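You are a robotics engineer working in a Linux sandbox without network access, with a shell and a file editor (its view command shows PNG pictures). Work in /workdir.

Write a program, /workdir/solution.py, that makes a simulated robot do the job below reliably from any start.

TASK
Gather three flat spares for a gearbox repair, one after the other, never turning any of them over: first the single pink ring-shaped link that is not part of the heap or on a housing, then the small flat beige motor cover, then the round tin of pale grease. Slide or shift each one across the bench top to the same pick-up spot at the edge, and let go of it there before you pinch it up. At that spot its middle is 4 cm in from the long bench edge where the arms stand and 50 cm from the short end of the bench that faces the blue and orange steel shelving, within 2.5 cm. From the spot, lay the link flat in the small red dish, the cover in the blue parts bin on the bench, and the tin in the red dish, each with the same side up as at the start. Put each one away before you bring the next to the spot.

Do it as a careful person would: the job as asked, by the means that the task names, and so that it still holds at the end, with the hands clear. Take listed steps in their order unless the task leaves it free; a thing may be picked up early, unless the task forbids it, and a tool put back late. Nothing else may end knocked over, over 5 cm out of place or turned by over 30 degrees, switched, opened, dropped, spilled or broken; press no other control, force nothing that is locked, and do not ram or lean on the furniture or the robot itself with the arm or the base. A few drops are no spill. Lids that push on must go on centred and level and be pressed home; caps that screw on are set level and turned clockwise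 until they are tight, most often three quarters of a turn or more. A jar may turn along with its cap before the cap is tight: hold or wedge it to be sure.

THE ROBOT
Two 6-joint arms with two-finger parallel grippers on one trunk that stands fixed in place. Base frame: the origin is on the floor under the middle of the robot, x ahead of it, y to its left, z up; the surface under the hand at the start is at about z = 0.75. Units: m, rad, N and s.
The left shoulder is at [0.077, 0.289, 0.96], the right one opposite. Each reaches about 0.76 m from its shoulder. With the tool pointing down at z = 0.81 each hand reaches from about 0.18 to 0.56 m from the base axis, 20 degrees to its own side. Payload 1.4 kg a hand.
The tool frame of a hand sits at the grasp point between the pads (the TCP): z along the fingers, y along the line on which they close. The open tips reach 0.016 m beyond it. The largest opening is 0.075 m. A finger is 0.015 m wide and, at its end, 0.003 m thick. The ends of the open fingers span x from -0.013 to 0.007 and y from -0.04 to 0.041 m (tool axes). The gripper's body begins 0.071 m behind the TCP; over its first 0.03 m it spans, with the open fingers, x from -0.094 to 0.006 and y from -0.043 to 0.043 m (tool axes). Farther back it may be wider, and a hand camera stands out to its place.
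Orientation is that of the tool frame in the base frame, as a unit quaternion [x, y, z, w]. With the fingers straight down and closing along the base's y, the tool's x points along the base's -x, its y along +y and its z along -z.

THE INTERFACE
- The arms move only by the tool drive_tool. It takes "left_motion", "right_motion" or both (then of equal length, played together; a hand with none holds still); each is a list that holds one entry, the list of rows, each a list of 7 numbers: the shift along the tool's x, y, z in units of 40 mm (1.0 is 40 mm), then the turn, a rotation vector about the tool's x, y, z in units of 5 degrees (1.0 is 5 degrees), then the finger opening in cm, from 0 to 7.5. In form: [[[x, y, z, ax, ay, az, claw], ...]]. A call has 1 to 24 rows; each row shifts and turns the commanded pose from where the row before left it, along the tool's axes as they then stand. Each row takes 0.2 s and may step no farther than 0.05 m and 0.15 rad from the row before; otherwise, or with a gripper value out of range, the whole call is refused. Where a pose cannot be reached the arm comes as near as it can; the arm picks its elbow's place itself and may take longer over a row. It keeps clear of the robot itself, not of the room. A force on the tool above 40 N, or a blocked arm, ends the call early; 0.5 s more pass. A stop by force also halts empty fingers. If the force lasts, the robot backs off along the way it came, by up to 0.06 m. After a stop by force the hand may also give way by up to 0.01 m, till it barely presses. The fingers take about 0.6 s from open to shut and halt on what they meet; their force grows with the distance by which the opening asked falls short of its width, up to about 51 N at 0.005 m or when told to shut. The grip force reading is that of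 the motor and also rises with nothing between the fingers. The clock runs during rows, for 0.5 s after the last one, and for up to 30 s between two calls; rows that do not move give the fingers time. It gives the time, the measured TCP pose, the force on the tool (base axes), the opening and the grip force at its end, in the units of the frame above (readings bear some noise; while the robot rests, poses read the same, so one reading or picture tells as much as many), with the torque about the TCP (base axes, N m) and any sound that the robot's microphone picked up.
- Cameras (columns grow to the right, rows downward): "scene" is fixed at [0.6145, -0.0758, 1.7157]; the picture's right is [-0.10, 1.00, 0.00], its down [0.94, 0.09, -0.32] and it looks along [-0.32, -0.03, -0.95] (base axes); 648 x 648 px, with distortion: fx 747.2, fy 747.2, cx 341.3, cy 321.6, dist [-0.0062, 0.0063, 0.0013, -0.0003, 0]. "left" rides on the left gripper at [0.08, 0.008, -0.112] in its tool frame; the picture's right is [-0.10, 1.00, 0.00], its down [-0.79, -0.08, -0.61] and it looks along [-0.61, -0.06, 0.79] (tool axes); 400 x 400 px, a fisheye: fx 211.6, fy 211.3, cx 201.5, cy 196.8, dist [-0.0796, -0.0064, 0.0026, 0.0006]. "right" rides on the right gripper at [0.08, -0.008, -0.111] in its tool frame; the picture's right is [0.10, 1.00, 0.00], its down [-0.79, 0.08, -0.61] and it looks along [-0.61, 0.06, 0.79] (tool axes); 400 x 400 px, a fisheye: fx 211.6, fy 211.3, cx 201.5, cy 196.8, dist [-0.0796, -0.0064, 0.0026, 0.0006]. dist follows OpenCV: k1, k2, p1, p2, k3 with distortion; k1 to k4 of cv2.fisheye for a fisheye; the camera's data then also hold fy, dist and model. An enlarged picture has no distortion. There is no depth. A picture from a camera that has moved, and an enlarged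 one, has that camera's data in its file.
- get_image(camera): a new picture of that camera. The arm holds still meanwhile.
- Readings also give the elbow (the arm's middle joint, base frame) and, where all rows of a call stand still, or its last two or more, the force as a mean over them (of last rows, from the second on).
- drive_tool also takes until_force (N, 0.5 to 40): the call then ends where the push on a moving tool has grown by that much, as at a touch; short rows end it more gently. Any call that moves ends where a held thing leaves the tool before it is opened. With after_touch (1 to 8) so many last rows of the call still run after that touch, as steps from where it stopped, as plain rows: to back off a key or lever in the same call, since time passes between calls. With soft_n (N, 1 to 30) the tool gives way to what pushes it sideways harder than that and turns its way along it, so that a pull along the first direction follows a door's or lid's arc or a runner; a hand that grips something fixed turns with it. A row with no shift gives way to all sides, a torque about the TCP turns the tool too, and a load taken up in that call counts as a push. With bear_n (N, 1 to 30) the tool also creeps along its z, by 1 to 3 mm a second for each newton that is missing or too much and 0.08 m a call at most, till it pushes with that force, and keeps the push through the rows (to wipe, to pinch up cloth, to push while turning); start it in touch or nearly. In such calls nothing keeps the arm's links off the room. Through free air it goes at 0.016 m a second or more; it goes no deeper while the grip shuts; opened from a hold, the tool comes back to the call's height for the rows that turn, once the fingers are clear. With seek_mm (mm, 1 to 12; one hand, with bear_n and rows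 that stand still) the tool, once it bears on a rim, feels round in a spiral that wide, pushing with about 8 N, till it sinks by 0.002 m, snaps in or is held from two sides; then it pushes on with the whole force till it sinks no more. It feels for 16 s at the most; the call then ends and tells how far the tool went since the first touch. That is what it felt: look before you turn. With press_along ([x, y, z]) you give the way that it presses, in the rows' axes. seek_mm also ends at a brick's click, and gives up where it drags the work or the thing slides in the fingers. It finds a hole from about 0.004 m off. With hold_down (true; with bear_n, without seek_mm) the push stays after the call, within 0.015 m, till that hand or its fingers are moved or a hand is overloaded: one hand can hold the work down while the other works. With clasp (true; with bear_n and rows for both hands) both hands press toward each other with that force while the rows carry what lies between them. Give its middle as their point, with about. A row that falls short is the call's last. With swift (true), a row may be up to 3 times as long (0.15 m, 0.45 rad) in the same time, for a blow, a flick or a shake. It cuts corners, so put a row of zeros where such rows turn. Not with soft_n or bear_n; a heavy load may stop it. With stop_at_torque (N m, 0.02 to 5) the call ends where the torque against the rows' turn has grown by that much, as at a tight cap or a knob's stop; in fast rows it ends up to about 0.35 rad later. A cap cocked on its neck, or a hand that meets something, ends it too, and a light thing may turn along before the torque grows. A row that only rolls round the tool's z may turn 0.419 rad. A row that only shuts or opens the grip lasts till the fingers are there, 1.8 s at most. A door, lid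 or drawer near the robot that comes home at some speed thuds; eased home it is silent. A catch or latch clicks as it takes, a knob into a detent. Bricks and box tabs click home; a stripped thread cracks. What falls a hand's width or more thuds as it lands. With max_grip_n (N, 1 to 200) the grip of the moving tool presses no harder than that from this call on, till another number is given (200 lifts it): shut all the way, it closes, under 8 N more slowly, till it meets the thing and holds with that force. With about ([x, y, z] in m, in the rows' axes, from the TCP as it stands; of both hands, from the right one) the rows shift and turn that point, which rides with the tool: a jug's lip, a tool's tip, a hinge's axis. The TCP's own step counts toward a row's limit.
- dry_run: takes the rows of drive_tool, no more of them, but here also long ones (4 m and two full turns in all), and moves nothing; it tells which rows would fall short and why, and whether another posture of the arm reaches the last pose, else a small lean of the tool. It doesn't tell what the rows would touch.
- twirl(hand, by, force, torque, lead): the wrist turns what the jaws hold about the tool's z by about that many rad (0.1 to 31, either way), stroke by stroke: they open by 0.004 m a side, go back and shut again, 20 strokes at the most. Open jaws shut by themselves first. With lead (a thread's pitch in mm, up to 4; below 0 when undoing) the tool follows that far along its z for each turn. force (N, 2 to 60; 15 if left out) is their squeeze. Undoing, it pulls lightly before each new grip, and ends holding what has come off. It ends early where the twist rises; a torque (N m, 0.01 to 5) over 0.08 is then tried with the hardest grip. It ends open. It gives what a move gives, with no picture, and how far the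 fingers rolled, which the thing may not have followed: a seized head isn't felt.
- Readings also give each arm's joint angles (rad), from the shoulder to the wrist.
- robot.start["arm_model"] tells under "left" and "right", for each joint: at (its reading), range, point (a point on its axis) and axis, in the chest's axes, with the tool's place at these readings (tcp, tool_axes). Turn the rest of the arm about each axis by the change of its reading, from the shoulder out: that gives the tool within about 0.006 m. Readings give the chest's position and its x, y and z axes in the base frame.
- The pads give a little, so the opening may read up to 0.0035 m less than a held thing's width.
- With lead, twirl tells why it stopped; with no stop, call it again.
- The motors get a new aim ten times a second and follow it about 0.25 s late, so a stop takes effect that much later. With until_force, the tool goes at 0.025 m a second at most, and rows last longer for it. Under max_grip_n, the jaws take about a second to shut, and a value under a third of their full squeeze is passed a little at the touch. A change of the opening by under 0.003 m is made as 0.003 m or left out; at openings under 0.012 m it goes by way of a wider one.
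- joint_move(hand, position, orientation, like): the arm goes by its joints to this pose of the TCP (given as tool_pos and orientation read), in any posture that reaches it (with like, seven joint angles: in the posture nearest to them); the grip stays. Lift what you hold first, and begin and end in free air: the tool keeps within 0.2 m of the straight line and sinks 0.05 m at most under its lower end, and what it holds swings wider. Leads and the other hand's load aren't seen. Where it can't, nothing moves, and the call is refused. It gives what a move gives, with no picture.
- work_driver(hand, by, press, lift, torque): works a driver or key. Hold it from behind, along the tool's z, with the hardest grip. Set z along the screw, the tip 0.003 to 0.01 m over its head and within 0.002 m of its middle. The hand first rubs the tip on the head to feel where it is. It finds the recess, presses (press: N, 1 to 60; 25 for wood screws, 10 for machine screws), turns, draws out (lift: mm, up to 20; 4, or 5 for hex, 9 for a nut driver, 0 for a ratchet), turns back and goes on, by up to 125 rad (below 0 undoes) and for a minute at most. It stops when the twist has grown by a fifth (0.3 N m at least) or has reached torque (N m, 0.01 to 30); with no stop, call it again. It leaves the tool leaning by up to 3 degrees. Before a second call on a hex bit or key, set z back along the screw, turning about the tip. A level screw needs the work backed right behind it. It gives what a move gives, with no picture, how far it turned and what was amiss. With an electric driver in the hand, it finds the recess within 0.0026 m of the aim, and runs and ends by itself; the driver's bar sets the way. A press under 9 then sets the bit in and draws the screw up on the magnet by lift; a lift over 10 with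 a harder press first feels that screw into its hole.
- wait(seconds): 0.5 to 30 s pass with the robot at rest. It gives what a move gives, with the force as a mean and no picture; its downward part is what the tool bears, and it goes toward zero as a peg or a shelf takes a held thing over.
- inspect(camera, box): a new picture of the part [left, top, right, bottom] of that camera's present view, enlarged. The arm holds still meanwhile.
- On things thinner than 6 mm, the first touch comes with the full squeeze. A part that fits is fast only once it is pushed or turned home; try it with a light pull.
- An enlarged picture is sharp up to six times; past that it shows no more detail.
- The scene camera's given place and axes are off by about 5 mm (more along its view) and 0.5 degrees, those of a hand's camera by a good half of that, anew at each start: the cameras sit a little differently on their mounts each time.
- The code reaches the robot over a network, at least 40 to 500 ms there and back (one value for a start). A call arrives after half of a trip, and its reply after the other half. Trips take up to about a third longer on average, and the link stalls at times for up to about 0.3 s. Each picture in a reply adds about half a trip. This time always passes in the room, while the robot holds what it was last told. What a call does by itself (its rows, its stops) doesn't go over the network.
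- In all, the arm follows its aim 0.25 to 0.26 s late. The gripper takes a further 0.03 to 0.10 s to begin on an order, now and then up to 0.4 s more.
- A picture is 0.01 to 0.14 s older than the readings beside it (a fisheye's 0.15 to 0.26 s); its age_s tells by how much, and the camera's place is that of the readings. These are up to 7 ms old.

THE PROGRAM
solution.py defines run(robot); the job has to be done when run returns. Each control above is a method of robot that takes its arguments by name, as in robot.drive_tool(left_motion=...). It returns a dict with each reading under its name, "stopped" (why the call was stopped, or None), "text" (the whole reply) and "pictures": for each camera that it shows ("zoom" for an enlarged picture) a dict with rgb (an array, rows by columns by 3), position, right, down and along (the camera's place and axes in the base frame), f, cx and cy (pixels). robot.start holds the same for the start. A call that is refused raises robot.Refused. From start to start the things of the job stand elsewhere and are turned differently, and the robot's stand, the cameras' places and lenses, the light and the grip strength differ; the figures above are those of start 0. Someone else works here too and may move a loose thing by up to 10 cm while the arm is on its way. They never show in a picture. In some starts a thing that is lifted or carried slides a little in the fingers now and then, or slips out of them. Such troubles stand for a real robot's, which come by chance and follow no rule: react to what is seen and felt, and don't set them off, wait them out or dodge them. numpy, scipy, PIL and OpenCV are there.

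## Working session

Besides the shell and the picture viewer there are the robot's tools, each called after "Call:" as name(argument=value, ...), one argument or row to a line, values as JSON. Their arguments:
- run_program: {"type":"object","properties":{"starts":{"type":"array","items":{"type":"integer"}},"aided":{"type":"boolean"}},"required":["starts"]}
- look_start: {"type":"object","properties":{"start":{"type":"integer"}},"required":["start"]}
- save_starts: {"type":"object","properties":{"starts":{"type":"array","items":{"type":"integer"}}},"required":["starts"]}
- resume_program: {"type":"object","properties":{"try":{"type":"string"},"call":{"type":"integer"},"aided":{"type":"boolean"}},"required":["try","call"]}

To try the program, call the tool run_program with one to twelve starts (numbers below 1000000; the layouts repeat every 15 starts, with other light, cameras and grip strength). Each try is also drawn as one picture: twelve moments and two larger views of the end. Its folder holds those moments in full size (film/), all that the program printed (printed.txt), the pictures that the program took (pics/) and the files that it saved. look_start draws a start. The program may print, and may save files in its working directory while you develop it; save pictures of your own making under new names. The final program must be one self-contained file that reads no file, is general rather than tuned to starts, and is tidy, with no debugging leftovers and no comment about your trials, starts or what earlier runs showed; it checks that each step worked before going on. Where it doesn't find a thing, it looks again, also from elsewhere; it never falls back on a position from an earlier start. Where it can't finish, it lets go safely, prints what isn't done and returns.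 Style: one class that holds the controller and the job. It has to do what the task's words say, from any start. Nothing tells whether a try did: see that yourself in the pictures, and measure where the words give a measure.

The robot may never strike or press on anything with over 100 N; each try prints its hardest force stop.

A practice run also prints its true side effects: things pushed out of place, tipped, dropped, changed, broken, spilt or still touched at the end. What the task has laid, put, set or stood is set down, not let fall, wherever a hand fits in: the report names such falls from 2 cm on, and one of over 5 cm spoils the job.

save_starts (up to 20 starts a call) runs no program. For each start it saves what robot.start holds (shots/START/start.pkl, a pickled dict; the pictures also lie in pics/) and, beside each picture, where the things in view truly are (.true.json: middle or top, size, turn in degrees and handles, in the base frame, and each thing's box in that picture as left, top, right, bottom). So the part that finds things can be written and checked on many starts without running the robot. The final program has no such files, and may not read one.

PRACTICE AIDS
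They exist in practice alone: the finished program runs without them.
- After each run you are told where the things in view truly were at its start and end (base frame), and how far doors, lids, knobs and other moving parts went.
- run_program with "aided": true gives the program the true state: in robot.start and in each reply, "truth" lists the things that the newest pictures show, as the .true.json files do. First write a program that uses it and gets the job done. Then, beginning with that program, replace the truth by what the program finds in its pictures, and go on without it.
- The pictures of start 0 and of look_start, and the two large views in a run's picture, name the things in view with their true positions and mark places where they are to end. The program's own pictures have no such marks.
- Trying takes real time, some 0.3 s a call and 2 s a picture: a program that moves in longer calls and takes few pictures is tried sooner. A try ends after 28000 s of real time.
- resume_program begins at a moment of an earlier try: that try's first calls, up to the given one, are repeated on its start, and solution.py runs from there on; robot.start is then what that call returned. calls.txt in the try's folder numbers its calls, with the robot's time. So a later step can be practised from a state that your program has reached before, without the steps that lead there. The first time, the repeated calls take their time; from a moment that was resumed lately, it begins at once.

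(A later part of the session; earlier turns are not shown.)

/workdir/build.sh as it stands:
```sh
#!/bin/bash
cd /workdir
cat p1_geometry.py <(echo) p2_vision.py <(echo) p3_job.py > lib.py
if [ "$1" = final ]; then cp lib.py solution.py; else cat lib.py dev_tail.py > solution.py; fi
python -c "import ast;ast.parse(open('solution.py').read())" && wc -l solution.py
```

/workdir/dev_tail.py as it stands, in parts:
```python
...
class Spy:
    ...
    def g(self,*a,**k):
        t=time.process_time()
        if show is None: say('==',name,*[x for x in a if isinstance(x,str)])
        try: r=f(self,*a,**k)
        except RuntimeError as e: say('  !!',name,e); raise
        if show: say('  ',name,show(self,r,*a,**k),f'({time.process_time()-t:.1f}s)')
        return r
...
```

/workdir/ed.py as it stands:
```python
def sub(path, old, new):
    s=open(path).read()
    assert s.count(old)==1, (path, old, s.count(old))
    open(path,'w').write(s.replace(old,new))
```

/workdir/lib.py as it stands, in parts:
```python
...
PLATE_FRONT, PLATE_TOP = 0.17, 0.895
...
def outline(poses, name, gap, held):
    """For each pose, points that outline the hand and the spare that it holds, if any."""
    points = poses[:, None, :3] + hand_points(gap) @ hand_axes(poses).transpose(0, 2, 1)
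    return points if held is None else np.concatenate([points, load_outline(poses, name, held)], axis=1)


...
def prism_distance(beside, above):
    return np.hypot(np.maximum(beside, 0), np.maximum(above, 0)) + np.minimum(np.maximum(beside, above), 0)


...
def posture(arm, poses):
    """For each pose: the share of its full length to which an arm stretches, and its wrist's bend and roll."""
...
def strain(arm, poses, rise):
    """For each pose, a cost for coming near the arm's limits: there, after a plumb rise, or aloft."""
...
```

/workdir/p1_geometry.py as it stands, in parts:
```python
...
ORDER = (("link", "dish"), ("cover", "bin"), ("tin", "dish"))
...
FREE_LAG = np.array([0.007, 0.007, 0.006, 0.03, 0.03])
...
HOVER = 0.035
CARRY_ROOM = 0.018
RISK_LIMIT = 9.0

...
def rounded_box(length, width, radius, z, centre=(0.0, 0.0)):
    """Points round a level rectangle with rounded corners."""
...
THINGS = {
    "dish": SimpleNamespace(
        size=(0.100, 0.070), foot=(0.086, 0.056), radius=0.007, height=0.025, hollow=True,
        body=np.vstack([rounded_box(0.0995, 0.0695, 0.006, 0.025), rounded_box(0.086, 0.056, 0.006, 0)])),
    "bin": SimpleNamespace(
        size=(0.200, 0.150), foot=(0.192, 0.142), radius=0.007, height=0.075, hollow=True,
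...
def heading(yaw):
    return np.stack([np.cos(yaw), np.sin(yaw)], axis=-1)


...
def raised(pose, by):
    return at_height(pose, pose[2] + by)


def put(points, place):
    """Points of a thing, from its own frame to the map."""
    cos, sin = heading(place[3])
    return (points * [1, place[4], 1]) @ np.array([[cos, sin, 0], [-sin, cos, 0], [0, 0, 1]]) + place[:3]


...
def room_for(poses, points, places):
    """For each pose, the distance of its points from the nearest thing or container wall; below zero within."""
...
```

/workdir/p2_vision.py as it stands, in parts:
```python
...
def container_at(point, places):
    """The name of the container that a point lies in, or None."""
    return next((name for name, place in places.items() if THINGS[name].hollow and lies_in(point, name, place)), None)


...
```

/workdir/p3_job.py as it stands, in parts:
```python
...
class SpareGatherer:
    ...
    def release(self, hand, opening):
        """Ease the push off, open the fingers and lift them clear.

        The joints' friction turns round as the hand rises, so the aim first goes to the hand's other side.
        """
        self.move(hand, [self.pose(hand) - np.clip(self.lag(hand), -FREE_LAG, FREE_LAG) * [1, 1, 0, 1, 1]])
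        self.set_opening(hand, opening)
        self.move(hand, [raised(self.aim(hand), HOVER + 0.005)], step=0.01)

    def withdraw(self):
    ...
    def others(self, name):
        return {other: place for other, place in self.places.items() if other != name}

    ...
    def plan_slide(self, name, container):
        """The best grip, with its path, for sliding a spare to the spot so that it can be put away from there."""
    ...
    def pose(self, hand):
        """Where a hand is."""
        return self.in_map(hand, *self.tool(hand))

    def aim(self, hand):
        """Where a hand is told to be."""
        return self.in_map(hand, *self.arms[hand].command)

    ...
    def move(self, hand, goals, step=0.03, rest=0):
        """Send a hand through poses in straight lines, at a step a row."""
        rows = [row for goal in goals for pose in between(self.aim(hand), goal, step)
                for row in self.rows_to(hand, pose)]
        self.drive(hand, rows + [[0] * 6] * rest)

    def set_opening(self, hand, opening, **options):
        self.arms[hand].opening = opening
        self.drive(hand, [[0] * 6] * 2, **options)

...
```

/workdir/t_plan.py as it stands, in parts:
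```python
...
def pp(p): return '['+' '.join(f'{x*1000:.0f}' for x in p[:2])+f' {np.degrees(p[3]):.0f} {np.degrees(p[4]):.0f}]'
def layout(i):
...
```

View /workdir/view/a.png

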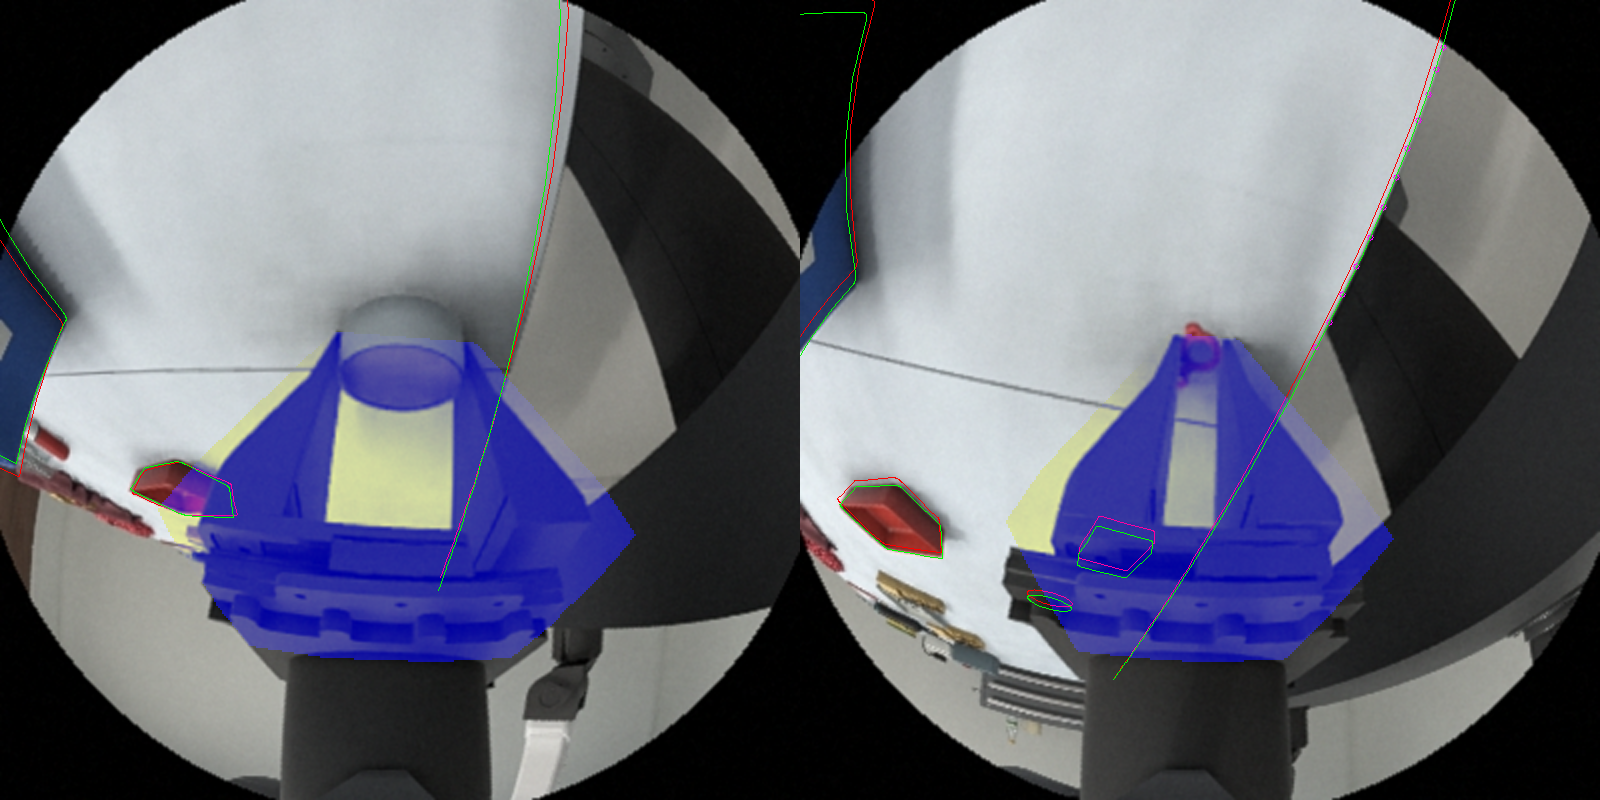

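```bash
cd /workdir && sed -n '/== slide_to_spot link/,/== slide_to_spot cover/p' runs/017_start17/dev.txt | grep -v "survey\|get_image\|inspect" | cut -c1-190
```

```text
== slide_to_spot link dish
   plan_slide right [476.1 -86.6 751.6 -23 17] cost 6.0 path [417.4 -68.5 751.6 15 17] [358.8 -50.4 751.6 52 17] (1.2s)
    24 t30 r n19 [477.7 -85.0 793.6 -23 17] lag [1.6 1.5 7.0] g28.4/0 F [0 0 2]  
   align right dish,bin,link,cover d [2.3 -2.2 -0.3] shift [6.5 -16.2 -3.0] turn [-1.   3.3  0.8]
   note link (0.004,) True [471.2 -83.4 750.0 -37 1] d[5.2 -10.4] cands 0.91/1.08/0.91 (0.1s)
   note link () True [470.9 -83.5 750.0 -38 1] d[4.9 -10.5] cands 0.91/1.08/0.91 (0.1s)
   hover_over right [475.7 -86.7 751.6 -23 17] cost 6.0 (1.9s)
== pinch link
    27 t32 r n4 [474.8 -90.0 771.4 -23 16] lag [-1.0 -1.5 -3.0] g28.4/0 F [4 2 0]  
    28 t33 r n2 [477.2 -87.3 771.0 -23 17] lag [0.9 -0.8 3.2] g28.4/0 F [-2 -2  0]  
    29 t34 r n2 [478.6 -85.1 767.5 -23 17] lag [3.2 1.1 6.2] g28.4/0 F [-3 -3  3]  
    30 t35 r n2 [475.8 -86.2 761.3 -23 17] lag [2.1 0.9 5.3] g28.4/0 F [-1 -1  2]  
    31 t36 r n1 [475.7 -86.2 758.6 -23 17] lag [2.0 1.2 5.9] g28.4/0 F [2 2 1]  
    32 t36 r n1 [475.6 -86.1 756.1 -23 17] lag [1.9 1.6 6.4] g28.4/0 F [ 0 -1  2]  
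    33 t37 r n1 [475.9 -86.3 753.7 -23 17] lag [2.2 1.8 7.0] g28.4/0 F [-1  0  3]  
    34 t38 r n1 [476.1 -86.6 751.9 -23 17] lag [2.5 1.7 8.2] g28.4/0 F [0 0 3]  
    35 t39 r n1 [475.9 -86.3 751.6 -23 17] lag [2.5 2.1 10.9] g28.4/0 F [-1 -1  6]  
    36 t40 r n1 [475.9 -86.2 752.4 -23 17] lag [2.5 2.2 3.8] g28.4/0 F [2 1 1]  
   touch right dz 0.8
   note link () True [470.6 -83.6 750.0 -37 1] d[4.6 -10.6] cands 0.89/1.07/0.89 (0.1s)
    38 t42 r n2 [476.0 -88.0 751.3 -23 17] lag [1.8 0.7 3.5] g14.5/5 F [0 0 1]   |link [465.0 -74.0 752.0] y-51 t0
    39 t42 r n1 [475.6 -88.6 751.8 -23 17] lag [-0.4 -0.6 1.5] g14.5/5 F [-2 -2  0]  
    40 t43 r n2 [471.8 -83.1 751.9 -16 18] lag [7.4 -0.7 2.2] g14.5/5 F [5 4 0]   |link [461.0 -71.0 752.0] y-45 t0
    41 t44 r n2 [452.7 -79.1 752.1 -9 18] lag [7.4 -0.4 2.3] g14.5/4 F [6 4 1]   |link [442.0 -68.0 752.0] y-37 t1
    42 t45 r n2 [440.8 -75.3 752.2 -1 18] lag [7.2 0.1 2.7] g14.5/4 F [5 2 0]   |link [430.0 -65.0 752.0] y-30 t1
    43 t46 r n2 [429.0 -71.2 752.5 7 18] lag [7.0 1.0 3.3] g14.5/5 F [ 4  3 -1]   |link [418.0 -62.0 752.0] y-22 t1
    44 t47 r n2 [418.6 -68.5 752.7 14 18] lag [8.1 1.0 4.3] g14.5/5 F [5 3 0]   |link [408.0 -60.0 752.0] y-15 t2
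   align right dish,bin,cover,edge d [0.4 -3.7 2.1] shift [7.7 -20.2 -1.8] turn [-2.4  2.1  0.4]
    46 t48 r n2 [407.8 -63.4 754.1 21 18] lag [9.0 2.3 4.2] g14.5/4 F [1 0 1]   |link [397.0 -53.0 752.0] y-7 t0
    47 t50 r n2 [395.4 -60.9 754.1 29 18] lag [8.1 2.3 3.6] g14.5/5 F [ 1 -1  3]   |link [385.0 -51.0 752.0] y0 t0
    48 t50 r n2 [383.1 -56.4 754.4 36 18] lag [7.4 2.9 3.8] g14.5/4 F [2 2 1]   |link [373.0 -48.0 752.0] y8 t1
    49 t52 r n2 [372.8 -53.3 754.7 44 19] lag [8.7 2.9 4.4] g14.5/4 F [5 3 1]   |link [363.0 -46.0 752.0] y15 t1
    50 t52 r n2 [362.3 -48.9 754.7 52 18] lag [9.9 3.5 3.8] g14.5/4 F [4 3 1]   |link [353.0 -42.0 752.0] y23 t1
   align right bin,cover,edge d [3.4 -0.1 -3.9] shift [11.1 -20.2 -5.7] turn [-0.9  0.1  0.7]
    52 t53 r n1 [355.3 -55.6 750.0 52 18] lag [2.8 -2.6 2.1] g14.5/5 F [-2 -4  0]   |link [343.0 -49.0 752.0] y23 t2
    53 t54 r n1 [360.7 -47.7 750.8 52 18] lag [4.0 -0.9 3.4] g14.5/5 F [-3 -3  2]   |link [348.0 -41.0 753.0] y23 t2
    54 t55 r n1 [360.4 -47.7 749.8 52 18] lag [4.5 0.3 5.4] g14.5/4 F [-1  0  2]   |link [348.0 -41.0 752.0] y23 t1
    55 t56 r n1 [361.5 -46.6 749.6 52 18] lag [6.1 2.4 8.3] g14.5/5 F [2 1 4]   |link [349.0 -40.0 752.0] y23 t0
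    56 t56 r n1 [362.2 -46.8 749.3 52 18] lag [8.1 3.9 11.0] g14.5/5 F [3 3 6]   |link [349.0 -39.0 752.0] y23 t0
== release right
    57 t57 r n1 [368.0 -42.8 752.5 52 20] lag [-1.3 0.1 3.2] g14.5/5 F [0 1 0]   |link [354.0 -34.0 754.0] y24 t2
    58 t58 r n2 [368.2 -43.0 751.7 52 20] lag [-1.1 -0.1 2.4] g28.4/0 F [-3  0  2]   |link [354.0 -34.0 752.0] y23 t0
    59 t60 r n5 [365.5 -45.4 781.8 52 19] lag [-3.7 -2.4 -7.6] g28.4/0 F [ 0  1 -2]  
== withdraw
    60 t62 r n5 [368.3 -44.3 847.2 52 19] lag [-0.9 -1.3 -7.8] g28.4/0 F [-2 -2 -3]  
    61 t66 r n17 [249.1 -448.1 984.1 0 0] lag [-0.9 1.9 -0.9] g74.9/0 F [-2  2 -1]  
== locate
   note link () True [362.4 -42.9 750.0 39 1] d[8.4 -8.9] cands 0.96/1.02/0.96 (0.1s)
== slide_to_spot link dish
   plan_slide left [366.1 -39.6 750.0 -127 0] cost 4.2 path [362.2 -45.3 750.0 -127 0] [358.2 -51.0 750.0 -127 0] (1.1s)
    64 t72 l n22 [367.2 -41.5 791.1 -126 1] lag [1.1 -1.9 6.1] g28.4/0 F [0 1 1]  
   align left bin,link,cover,tin,edge d [8.2 1.9 -9.7] shift [12.3 1.0 -4.4] turn [ 1.9  4.  -4.6]
   note link (0.004,) True [362.4 -42.9 750.0 39 1] d[8.4 -8.9] cands 0.87/1.09/0.87 (0.2s)
   note link () True [361.9 -43.2 750.0 38 1] d[7.9 -9.2] cands 0.87/1.09/0.87 (0.2s)
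   hover_over left [365.6 -39.9 750.0 -127 0] cost 4.2 (2.0s)
== pinch link
    67 t74 l n2 [369.1 -35.0 769.6 -126 -0] lag [0.7 2.9 -4.7] g28.4/0 F [ 6 -8 -1]  
    68 t75 l n1 [366.5 -37.0 769.2 -126 -1] lag [0.2 3.8 -4.1] g28.4/0 F [ 1 -1 -1]  
    69 t76 l n2 [366.4 -40.0 768.6 -126 -0] lag [0.7 2.5 1.7] g28.4/0 F [-1  4  0]  
    70 t77 l n2 [368.4 -44.6 767.9 -126 0] lag [3.2 -2.1 7.3] g28.4/0 F [0 1 2]  
    71 t78 l n1 [365.9 -40.4 763.5 -126 -0] lag [2.3 -0.8 3.9] g28.4/0 F [ 0 -2  0]  
    72 t79 l n2 [366.4 -41.5 761.5 -126 0] lag [3.0 -2.2 6.4] g28.4/0 F [ 0 -1  1]  
    73 t80 l n1 [365.6 -40.3 758.3 -126 0] lag [2.7 -2.0 7.0] g28.4/0 F [-1  0  1]  
    74 t80 l n1 [366.2 -39.9 756.3 -126 0] lag [3.4 -1.9 8.0] g28.4/0 F [-1  0  2]  
    75 t81 l n1 [365.3 -40.0 752.5 -126 0] lag [2.8 -2.0 7.2] g28.4/0 F [-1  2  3]  
    76 t82 l n1 [365.6 -39.8 752.3 -126 0] lag [2.9 -1.9 10.0] g28.4/0 F [0 2 4]  
    77 t83 l n1 [365.0 -39.5 752.8 -126 0] lag [2.4 -1.6 3.5] g28.4/0 F [-1  1  0]  
   touch left dz 2.8
   note link () True [361.9 -44.3 750.0 39 1] d[7.9 -10.3] cands 0.90/0.98/0.90 (0.2s)
    79 t85 l n2 [363.9 -40.3 749.8 -126 0] lag [2.2 -0.9 3.3] g14.2/7 F [-1  1  0]   |link [351.0 -32.0 752.0] y25 t0
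    80 t86 l n1 [364.7 -38.9 751.2 -126 -0] lag [0.8 1.4 2.4] g14.2/7 F [-5  6  0]   |link [350.0 -31.0 753.0] y25 t0
    81 t87 l n1 [364.8 -46.8 752.1 -126 0] lag [3.4 -0.1 4.7] g14.2/7 F [-4  7  1]   |link [352.0 -38.0 754.0] y25 t0
    82 t88 l n1 [356.6 -51.9 750.3 -127 0] lag [2.4 -0.3 5.2] g14.2/8 F [-1  3  1]   |link [344.0 -43.0 752.0] y25 t0
   align left cover,tin,edge d [0.8 2.2 0.5] shift [12.1 1.7 -6.7] turn [ 1.5  5.1 -4.3]
    84 t89 l n1 [357.9 -52.1 750.4 -126 0] lag [2.7 -1.5 7.7] g14.2/7 F [-2  4  3]   |link [345.0 -45.0 752.0] y25 t1
    85 t90 l n1 [357.7 -52.2 750.2 -126 0] lag [2.7 -1.9 10.5] g14.2/7 F [-2  4  3]  
== release left
    86 t90 l n1 [361.9 -56.8 757.6 -126 1] lag [1.5 -2.7 7.4] g14.2/7 F [-4  5  2]   |link [347.0 -51.0 759.0] y25 t1
    87 t91 l n2 [361.9 -56.7 757.9 -126 1] lag [1.4 -2.6 7.7] g28.4/0 F [-4  5  1]   |link [348.0 -52.0 752.0] y25 t0
    88 t93 l n5 [359.0 -50.8 782.4 -126 0] lag [-1.5 3.3 -7.7] g28.4/0 F [-1  0 -2]  
== withdraw
    89 t94 l n5 [360.2 -51.0 846.3 -126 0] lag [-0.3 3.1 -8.7] g28.4/0 F [ 0 -2 -2]  
    90 t99 l n20 [247.7 450.7 985.4 0 -0] lag [-2.3 0.7 0.4] g74.9/0 F [-3 -2 -2]  
== locate
   note link () True [356.3 -61.3 750.0 41 1] d[8.3 -9.3] cands 0.96/1.02/0.96 (0.1s)
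== put_away link dish
    93 t105 l n22 [361.8 -60.6 792.6 -124 6] lag [2.5 -1.9 7.0] g29.0/0 F [1 0 2]  
   align left bin,link,cover,tin,edge d [-0.2 -1.0 -0.5] shift [11.9 0.7 -7.2] turn [ 1.9  3.7 -4.7]
   note link (0.004,) True [356.3 -61.3 750.0 41 1] d[8.3 -9.3] cands 0.87/1.11/0.87 0.94/0.43/0.58 0.90/0.47/0.54 (0.3s)
   note link () True [355.6 -61.7 750.0 42 1] d[7.6 -9.7] cands 0.87/1.11/0.87 0.94/0.43/0.58 0.90/0.47/0.53 (0.3s)
   hover_over left [358.5 -59.1 750.6 -124 6] cost 3.2 (1.6s)
== pinch link
    96 t108 l n4 [358.5 -59.3 777.4 -124 6] lag [1.3 -1.2 4.3] g29.0/0 F [ 1 -4  1]  
    97 t109 l n3 [359.5 -60.5 771.5 -124 6] lag [2.3 -2.5 7.3] g29.0/0 F [-1 -1  1]  
    98 t110 l n2 [359.0 -59.9 764.9 -124 6] lag [2.4 -2.8 7.7] g29.0/0 F [-1  2  2]  
    99 t111 l n2 [358.8 -59.9 760.0 -124 6] lag [2.5 -3.3 7.5] g29.0/0 F [-1  0  2]  
    100 t112 l n1 [358.2 -59.0 756.9 -124 6] lag [2.0 -2.9 7.6] g29.0/0 F [0 0 2]  
    101 t112 l n1 [358.0 -58.8 752.7 -124 6] lag [1.6 -2.7 6.4] g29.0/0 F [-1  0  2]  
    102 t113 l n1 [359.3 -59.0 752.0 -124 6] lag [2.6 -2.8 8.7] g29.0/0 F [0 0 2]  
    103 t114 l n1 [359.5 -59.3 750.1 -124 6] lag [3.3 -3.0 9.8] g29.0/0 F [-1  0  4]  
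    104 t115 l n1 [359.5 -59.3 749.8 -124 6] lag [3.9 -3.1 12.5] g29.0/0 F [-2  0  4]  
    105 t116 l n1 [359.3 -59.5 750.6 -124 6] lag [3.7 -3.3 3.8] g29.0/0 F [ 1 -3  0]  
   touch left dz -0.0
   note link () True [357.5 -61.2 750.0 41 1] d[9.5 -9.2] cands 0.87/1.04/0.87 (0.3s)
    107 t118 l n2 [357.2 -56.9 750.3 -124 6] lag [1.5 -0.7 3.5] g14.5/4 F [-2  3  1]   |link [343.0 -49.0 752.0] y28 t0
== carry link
    108 t123 l n24 [515.3 79.3 798.3 -89 6] lag [-4.8 -9.1 4.7] g14.5/3 F [-9  5  1]   |link [501.0 78.0 803.0] y63 t3
    109 t125 l n3 [521.1 89.7 798.7 -87 6] lag [1.0 1.3 5.1] g14.5/4 F [-5  2 -1]   |link [507.0 88.0 803.0] y65 t3
   align left dish,bin,cover,tin,edge d [-2.3 -6.7 3.0] shift [9.6 -6.0 -4.2] turn [ 0.3  3.3 -5.4]
   note dish (0.004,) True [540.9 82.7 750.0 3 1] d[5.9 -8.3] cands 0.98/0.99/0.98 (0.0s)
    112 t126 l n4 [519.4 85.4 789.9 -87 6] lag [0.8 0.4 5.4] g14.5/3 F [-2  0  0]   |link [508.0 91.0 792.0] y65 t1
    113 t128 l n3 [520.9 84.8 781.7 -87 7] lag [1.8 -2.0 9.0] g14.5/4 F [0 0 2]   |link [509.0 90.0 784.0] y65 t2
    114 t129 l n3 [519.4 86.6 770.4 -87 6] lag [0.8 -2.3 6.7] g14.5/4 F [-6  3  2]   |link [508.0 92.0 773.0] y66 t1
    115 t130 l n2 [519.5 88.1 765.3 -87 6] lag [0.5 -1.9 6.9] g14.5/3 F [-3  1  2]   |link [508.0 93.0 767.0] y66 t1
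    116 t131 l n1 [520.1 87.6 761.9 -87 6] lag [0.7 -2.6 7.1] g14.5/4 F [-8  4  1]   |link [509.0 93.0 764.0] y66 t1
    117 t132 l n1 [520.1 87.8 759.1 -87 6] lag [0.7 -2.9 7.3] g14.5/4 F [-3  2  1]   |link [508.0 93.0 761.0] y66 t1
    118 t132 l n1 [521.8 87.8 757.5 -87 6] lag [2.3 -3.3 8.7] g14.5/4 F [ 0 -1  1]   |link [510.0 93.0 759.0] y66 t1
    119 t133 l n1 [520.7 88.0 753.8 -87 6] lag [2.2 -3.4 8.0] g14.5/4 F [-5  2  3]   |link [509.0 93.0 756.0] y66 t0
    120 t134 l n1 [520.8 88.0 753.5 -87 6] lag [2.6 -3.7 10.7] g14.5/4 F [1 0 3]  
    121 t135 l n1 [520.7 88.2 754.3 -87 6] lag [2.5 -3.5 3.8] g14.5/4 F [-1  0  0]  
== release left
    122 t136 l n1 [525.3 83.3 760.1 -86 7] lag [2.1 -1.4 5.8] g14.5/4 F [-10   4   1]   |link [514.0 90.0 762.0] y66 t1
    123 t137 l n2 [525.8 83.7 760.2 -86 7] lag [2.6 -1.0 5.9] g23.4/0 F [-2  1  1]   |link [514.0 90.0 756.0] y66 t0
    124 t138 l n5 [520.1 86.4 783.7 -86 6] lag [-3.1 1.7 -10.6] g23.4/0 F [-6  4 -2]  
    125 t139 l n1 [520.9 86.3 800.1 -86 6] lag [-2.3 1.6 -9.9] g23.4/0 F [ 0  0 -2]  
   align left dish,cover,tin,edge d [-0.0 1.1 -2.0] shift [9.6 -4.8 -6.2] turn [ 0.1  3.2 -5.2]
   note link () True [523.5 81.2 754.0 80 1] d[9.5 -8.8] cands 0.89/1.12/0.89 (0.3s)
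== withdraw
    127 t141 l n4 [522.7 86.9 850.9 -86 7] lag [-0.5 1.1 -4.1] g23.4/0 F [-8  4 -2]  
    128 t145 l n18 [247.1 448.4 983.9 0 -0] lag [-2.9 -1.6 -1.1] g74.9/0 F [ 0 -2 -2]  
== locate
== withdraw
== locate
== slide_to_spot cover bin
```

```bash
cd /workdir && cat > t_rel.py <<'E'
import sys,re,numpy as np
R=[]
pat=re.compile(r'    \d+ t\d+ (\w) n\d+ \[(.*?)\] lag \[(.*?)\] g')
for run in sys.argv[1:]:
    dev=open(run+'/dev.txt').read().split('\n'); kind=None
    for i,l in enumerate(dev):
        if l.startswith('== slide_to') or l.startswith('== put_away'): kind=l.split()[1][:3]+' '+l.split()[2]
        if l.startswith('== release'):
            rows=[pat.match(x) for x in (dev[i-1],*dev[i+1:i+4])]
            if not all(rows): continue
            P=np.array([[float(x) for x in m.group(2).split()] for m in rows]); G=np.array([[float(x) for x in m.group(3).split()] for m in rows])
            y=np.radians(P[0,3]); A=np.array([[np.cos(y),np.sin(y)],[-np.sin(y),np.cos(y)]])
            R.append((run[5:],kind,A@(P[2,:2]-P[0,:2]),P[2,2]-P[0,2],A@(P[3,:2]-P[2,:2]),A@G[0,:2],A@G[3,:2],A@(P[3,:2]-P[0,:2])))
for kind in ('sli','put'):
    r=[x for x in R if x[1].startswith(kind)]; rms=lambda a:np.sqrt((np.array(a)**2).mean(0)).round(1); mx=lambda a:np.abs(np.array(a)).max(0).round(1)
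    print(kind,len(r),*[f'{n} {rms([x[k] for x in r])} max {mx([x[k] for x in r])} |' for n,k in(('flip',2),('dz',3),('lift',4),('net',7))],sep='\n   ')
    d=np.array([x[5] for x in r]); u=np.array([x[6] for x in r]); k=(d*u).sum()/(d*d).sum()
    print('   lag down',rms(d),'lag up',rms(u),'k',k.round(2),'resid',rms(u-k*d),'resid(-1)',rms(u+d),'resid(-.5)',rms(u+.5*d),mx(u+.5*d),mx(u+d),mx(u))
E
python t_rel.py runs/017_start* runs/015_start*
```

```text
sli
   59
   flip [3.1 3.9] max [ 7.4 11.2] |
   dz 1.9 max 7.7 |
   lift [3.7 2.7] max [15.4  6.4] |
   net [5.2 3.7] max [17.2  9.8] |
   lag down [5.6 3.8] lag up [3.4 2.7] k -0.05 resid [3.4 2.6] resid(-1) [6.6 4. ] resid(-.5) [4.4 2.8] [17.2  6.6] [25.1 10.8] [9.3 5.9]
put
   46
   flip [2.8 2.3] max [7.3 7.3] |
   dz 2.0 max 5.9 |
   lift [3.6 2.2] max [8.9 5.6] |
   net [2.5 2. ] max [10.6  7.4] |
   lag down [2.9 2.2] lag up [3.7 2.2] k -0.81 resid [2.5 1.9] resid(-1) [2.5 2. ] resid(-.5) [2.8 1.8] [8.4 5.6] [10.5  7.4] [6.2 4.3]
```

```bash
cd /workdir && python - <<'E'
from ed import sub
sub('p3_job.py','''        """Ease the push off, open the fingers and lift them clear.

        The joints' friction turns round as the hand rises, so the aim first goes to the hand's other side.
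        """
        self.move(hand, [self.pose(hand) - np.clip(self.lag(hand), -FREE_LAG, FREE_LAG) * [1, 1, 0, 1, 1]])
        self.set_opening(hand, opening)
        self.move(hand, [raised(self.aim(hand), HOVER + 0.005)], step=0.01)
''','''        """Ease the push off, open the fingers and lift them clear; the joints' lag turns round as they rise."""
        lag = np.clip(self.lag(hand), -FREE_LAG, FREE_LAG)
        self.move(hand, [self.pose(hand)])
        self.set_opening(hand, opening)
        start = self.pose(hand) - lag / 2
        self.move(hand, [raised(start, 0.003), raised(start, HOVER)], step=0.01)
''')
E
./build.sh dev
cat > t_mc.py <<'E'
"""planner feasibility when a spare has been moved"""
from t_plan import *
rng=np.random.default_rng(int(sys.argv[1])); bad=0; N=int(sys.argv[2]); cs=[]
for it in range(N):
    i=rng.integers(15); j=layout(i); k=rng.integers(3); n,c=ORDER[k]
    for o,h in ORDER[:k]: j.places[o]=j.places[h]+[0,0,.004,0,0]+np.r_[heading(j.places[h][3])*.022,0,np.pi/2,0]
    base=j.places[n].copy() if rng.random()<.5 else np.r_[j.spot,rng.uniform(-3,3),1]
    while True:
        p=base+np.r_[rng.uniform(.02,.1)*heading(rng.uniform(-np.pi,np.pi)),0,0,0]
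        foot=put(rounded_box(*THINGS[n].size,THINGS[n].radius,0),p)
        room=room_for(p[None],foot[None],j.others(n))[0]
        if foot[:,0].min()>j.edge[0,0]+.003 and room>.004 and not container_at(p,j.places): break
    j.places[n]=p; g=j.plan_slide(n,c)
    cs.append(g.cost if g else 99)
    if g is None or g.cost>12: print(i,n,pp(p),f'edge {1000*(p[0]-j.edge[0,0]):.0f} room {room*1000:.0f}',g and (g.hand,pp(g.pose),round(g.cost,1)),flush=True)
print(np.percentile(cs,[50,90,95,99]).round(1),np.mean(np.array(cs)==99))
E
python t_mc.py 1 120 > /tmp/mc1.txt & python t_mc.py 2 120 > /tmp/mc2.txt; wait; cat /tmp/mc1.txt /tmp/mc2.txt
```

```text
1332 solution.py
9 link [467 -84 22 57] edge 207 room 26 None
10 link [229 -21 162 57] edge 19 room 26 None
6 link [517 131 -31 57] edge 207 room 12 ('left', '[522 129 -6 17]', np.float64(27.3))
9 link [510 24 22 57] edge 250 room 13 ('left', '[516 26 25 22]', np.float64(15.8))
11 link [495 -125 -146 57] edge 235 room 11 None
1 link [435 -51 106 57] edge 175 room 6 ('left', '[435 -49 -38 17]', np.float64(20.9))
[ 3.8  8.  11.8 99. ] 0.025
1 link [429 11 106 57] edge 169 room 9 ('right', '[430 13 142 -10]', np.float64(15.0))
1 link [439 -63 106 57] edge 179 room 7 ('right', '[440 -61 -60 22]', np.float64(15.8))
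10 link [238 -66 -11 57] edge 28 room 50 ('right', '[237 -67 3 -20]', np.float64(15.9))
[ 3.5  5.9  7.4 15.7] 0.0
```

```bash
cd /workdir && cat > t_mc2.py <<'E'
from t_plan import *
import lib
for lim in (9,16,25):
  lib.RISK_LIMIT=lim
  for i,p in ((9,(467,-84,22)),(10,(229,-21,162)),(6,(517,131,-31)),(11,(495,-125,-146)),(10,(238,-66,-11)),(1,(435,-51,106))):
    j=layout(i); j.places['link']=np.array([p[0]/1000,p[1]/1000,.75,np.radians(p[2]),1]); t=time.time(); g=j.plan_slide('link','dish'); t=time.time()-t
    if g:
        P=g.pose[None]; pts=outline(P,'link',.028,None); arm=j.arms[g.hand]
        plate=prism_distance(pts[...,0]-PLATE_FRONT,pts[...,2]-PLATE_TOP).min()
        print(lim,i,p,g.hand,pp(g.pose),f'cost {g.cost:.1f} strain {strain(arm,P,HOVER)[0]:.1f}',np.round(posture(arm,P),2).ravel(),f'room {room_for(P,pts,j.others("link"))[0]*1000:.0f} plate {plate*1000:.0f} {t:.1f}s')
    else: print(lim,i,p,None)
E
python t_mc2.py
```

```text
9 9 (467, -84, 22) None
9 10 (229, -21, 162) None
9 6 (517, 131, -31) left [522 129 -6 17] cost 27.2 strain 0.0 [0.86 0.85 0.26] room 2 plate 201 5.2s
9 11 (495, -125, -146) None
9 10 (238, -66, -11) right [238 -67 3 -20] cost 15.9 strain 0.0 [ 0.72  1.11 -0.64] room 47 plate 10 2.8s
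9 1 (435, -51, 106) right [434 -46 109 12] cost 20.5 strain 0.0 [0.84 1.04 1.3 ] room -1 plate 193 6.1s
16 9 (467, -84, 22) right [472 -80 58 22] cost 17.9 strain 0.0 [0.78 0.67 0.56] room -3 plate 197 3.2s
16 10 (229, -21, 162) right [221 -19 -4 -20] cost 37.4 strain 0.0 [ 0.73  1.09 -0.86] room 10 plate 5 3.4s
16 6 (517, 131, -31) left [522 129 -6 17] cost 27.2 strain 0.0 [0.86 0.85 0.26] room 2 plate 201 5.7s
16 11 (495, -125, -146) None
16 10 (238, -66, -11) right [238 -67 3 -20] cost 15.9 strain 0.0 [ 0.72  1.11 -0.64] room 47 plate 10 3.4s
16 1 (435, -51, 106) right [434 -46 109 12] cost 20.5 strain 0.0 [0.84 1.04 1.3 ] room -1 plate 193 7.4s
25 9 (467, -84, 22) right [472 -80 58 22] cost 17.9 strain 0.0 [0.78 0.67 0.56] room -3 plate 197 3.5s
25 10 (229, -21, 162) right [221 -19 -4 -20] cost 37.4 strain 0.0 [ 0.73  1.09 -0.86] room 10 plate 5 6.7s
25 6 (517, 131, -31) left [522 129 -6 17] cost 27.2 strain 0.0 [0.86 0.85 0.26] room 2 plate 201 6.2s
25 11 (495, -125, -146) right [494 -126 37 22] cost 33.0 strain 0.0 [0.77 0.61 0.28] room -9 plate 182 6.2s
25 10 (238, -66, -11) right [238 -67 3 -20] cost 15.9 strain 0.0 [ 0.72  1.11 -0.64] room 47 plate 10 3.1s
25 1 (435, -51, 106) right [434 -46 109 12] cost 20.5 strain 0.0 [0.84 1.04 1.3 ] room -1 plate 193 7.5s
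```

```bash
cd /workdir && sed -i 's/^RISK_LIMIT = 9.0/RISK_LIMIT = 16.0/' p1_geometry.py && ./build.sh dev && python t_plan.py 0 15 | grep -c "NO PLAN"
```

```text
1332 solution.py
0
```

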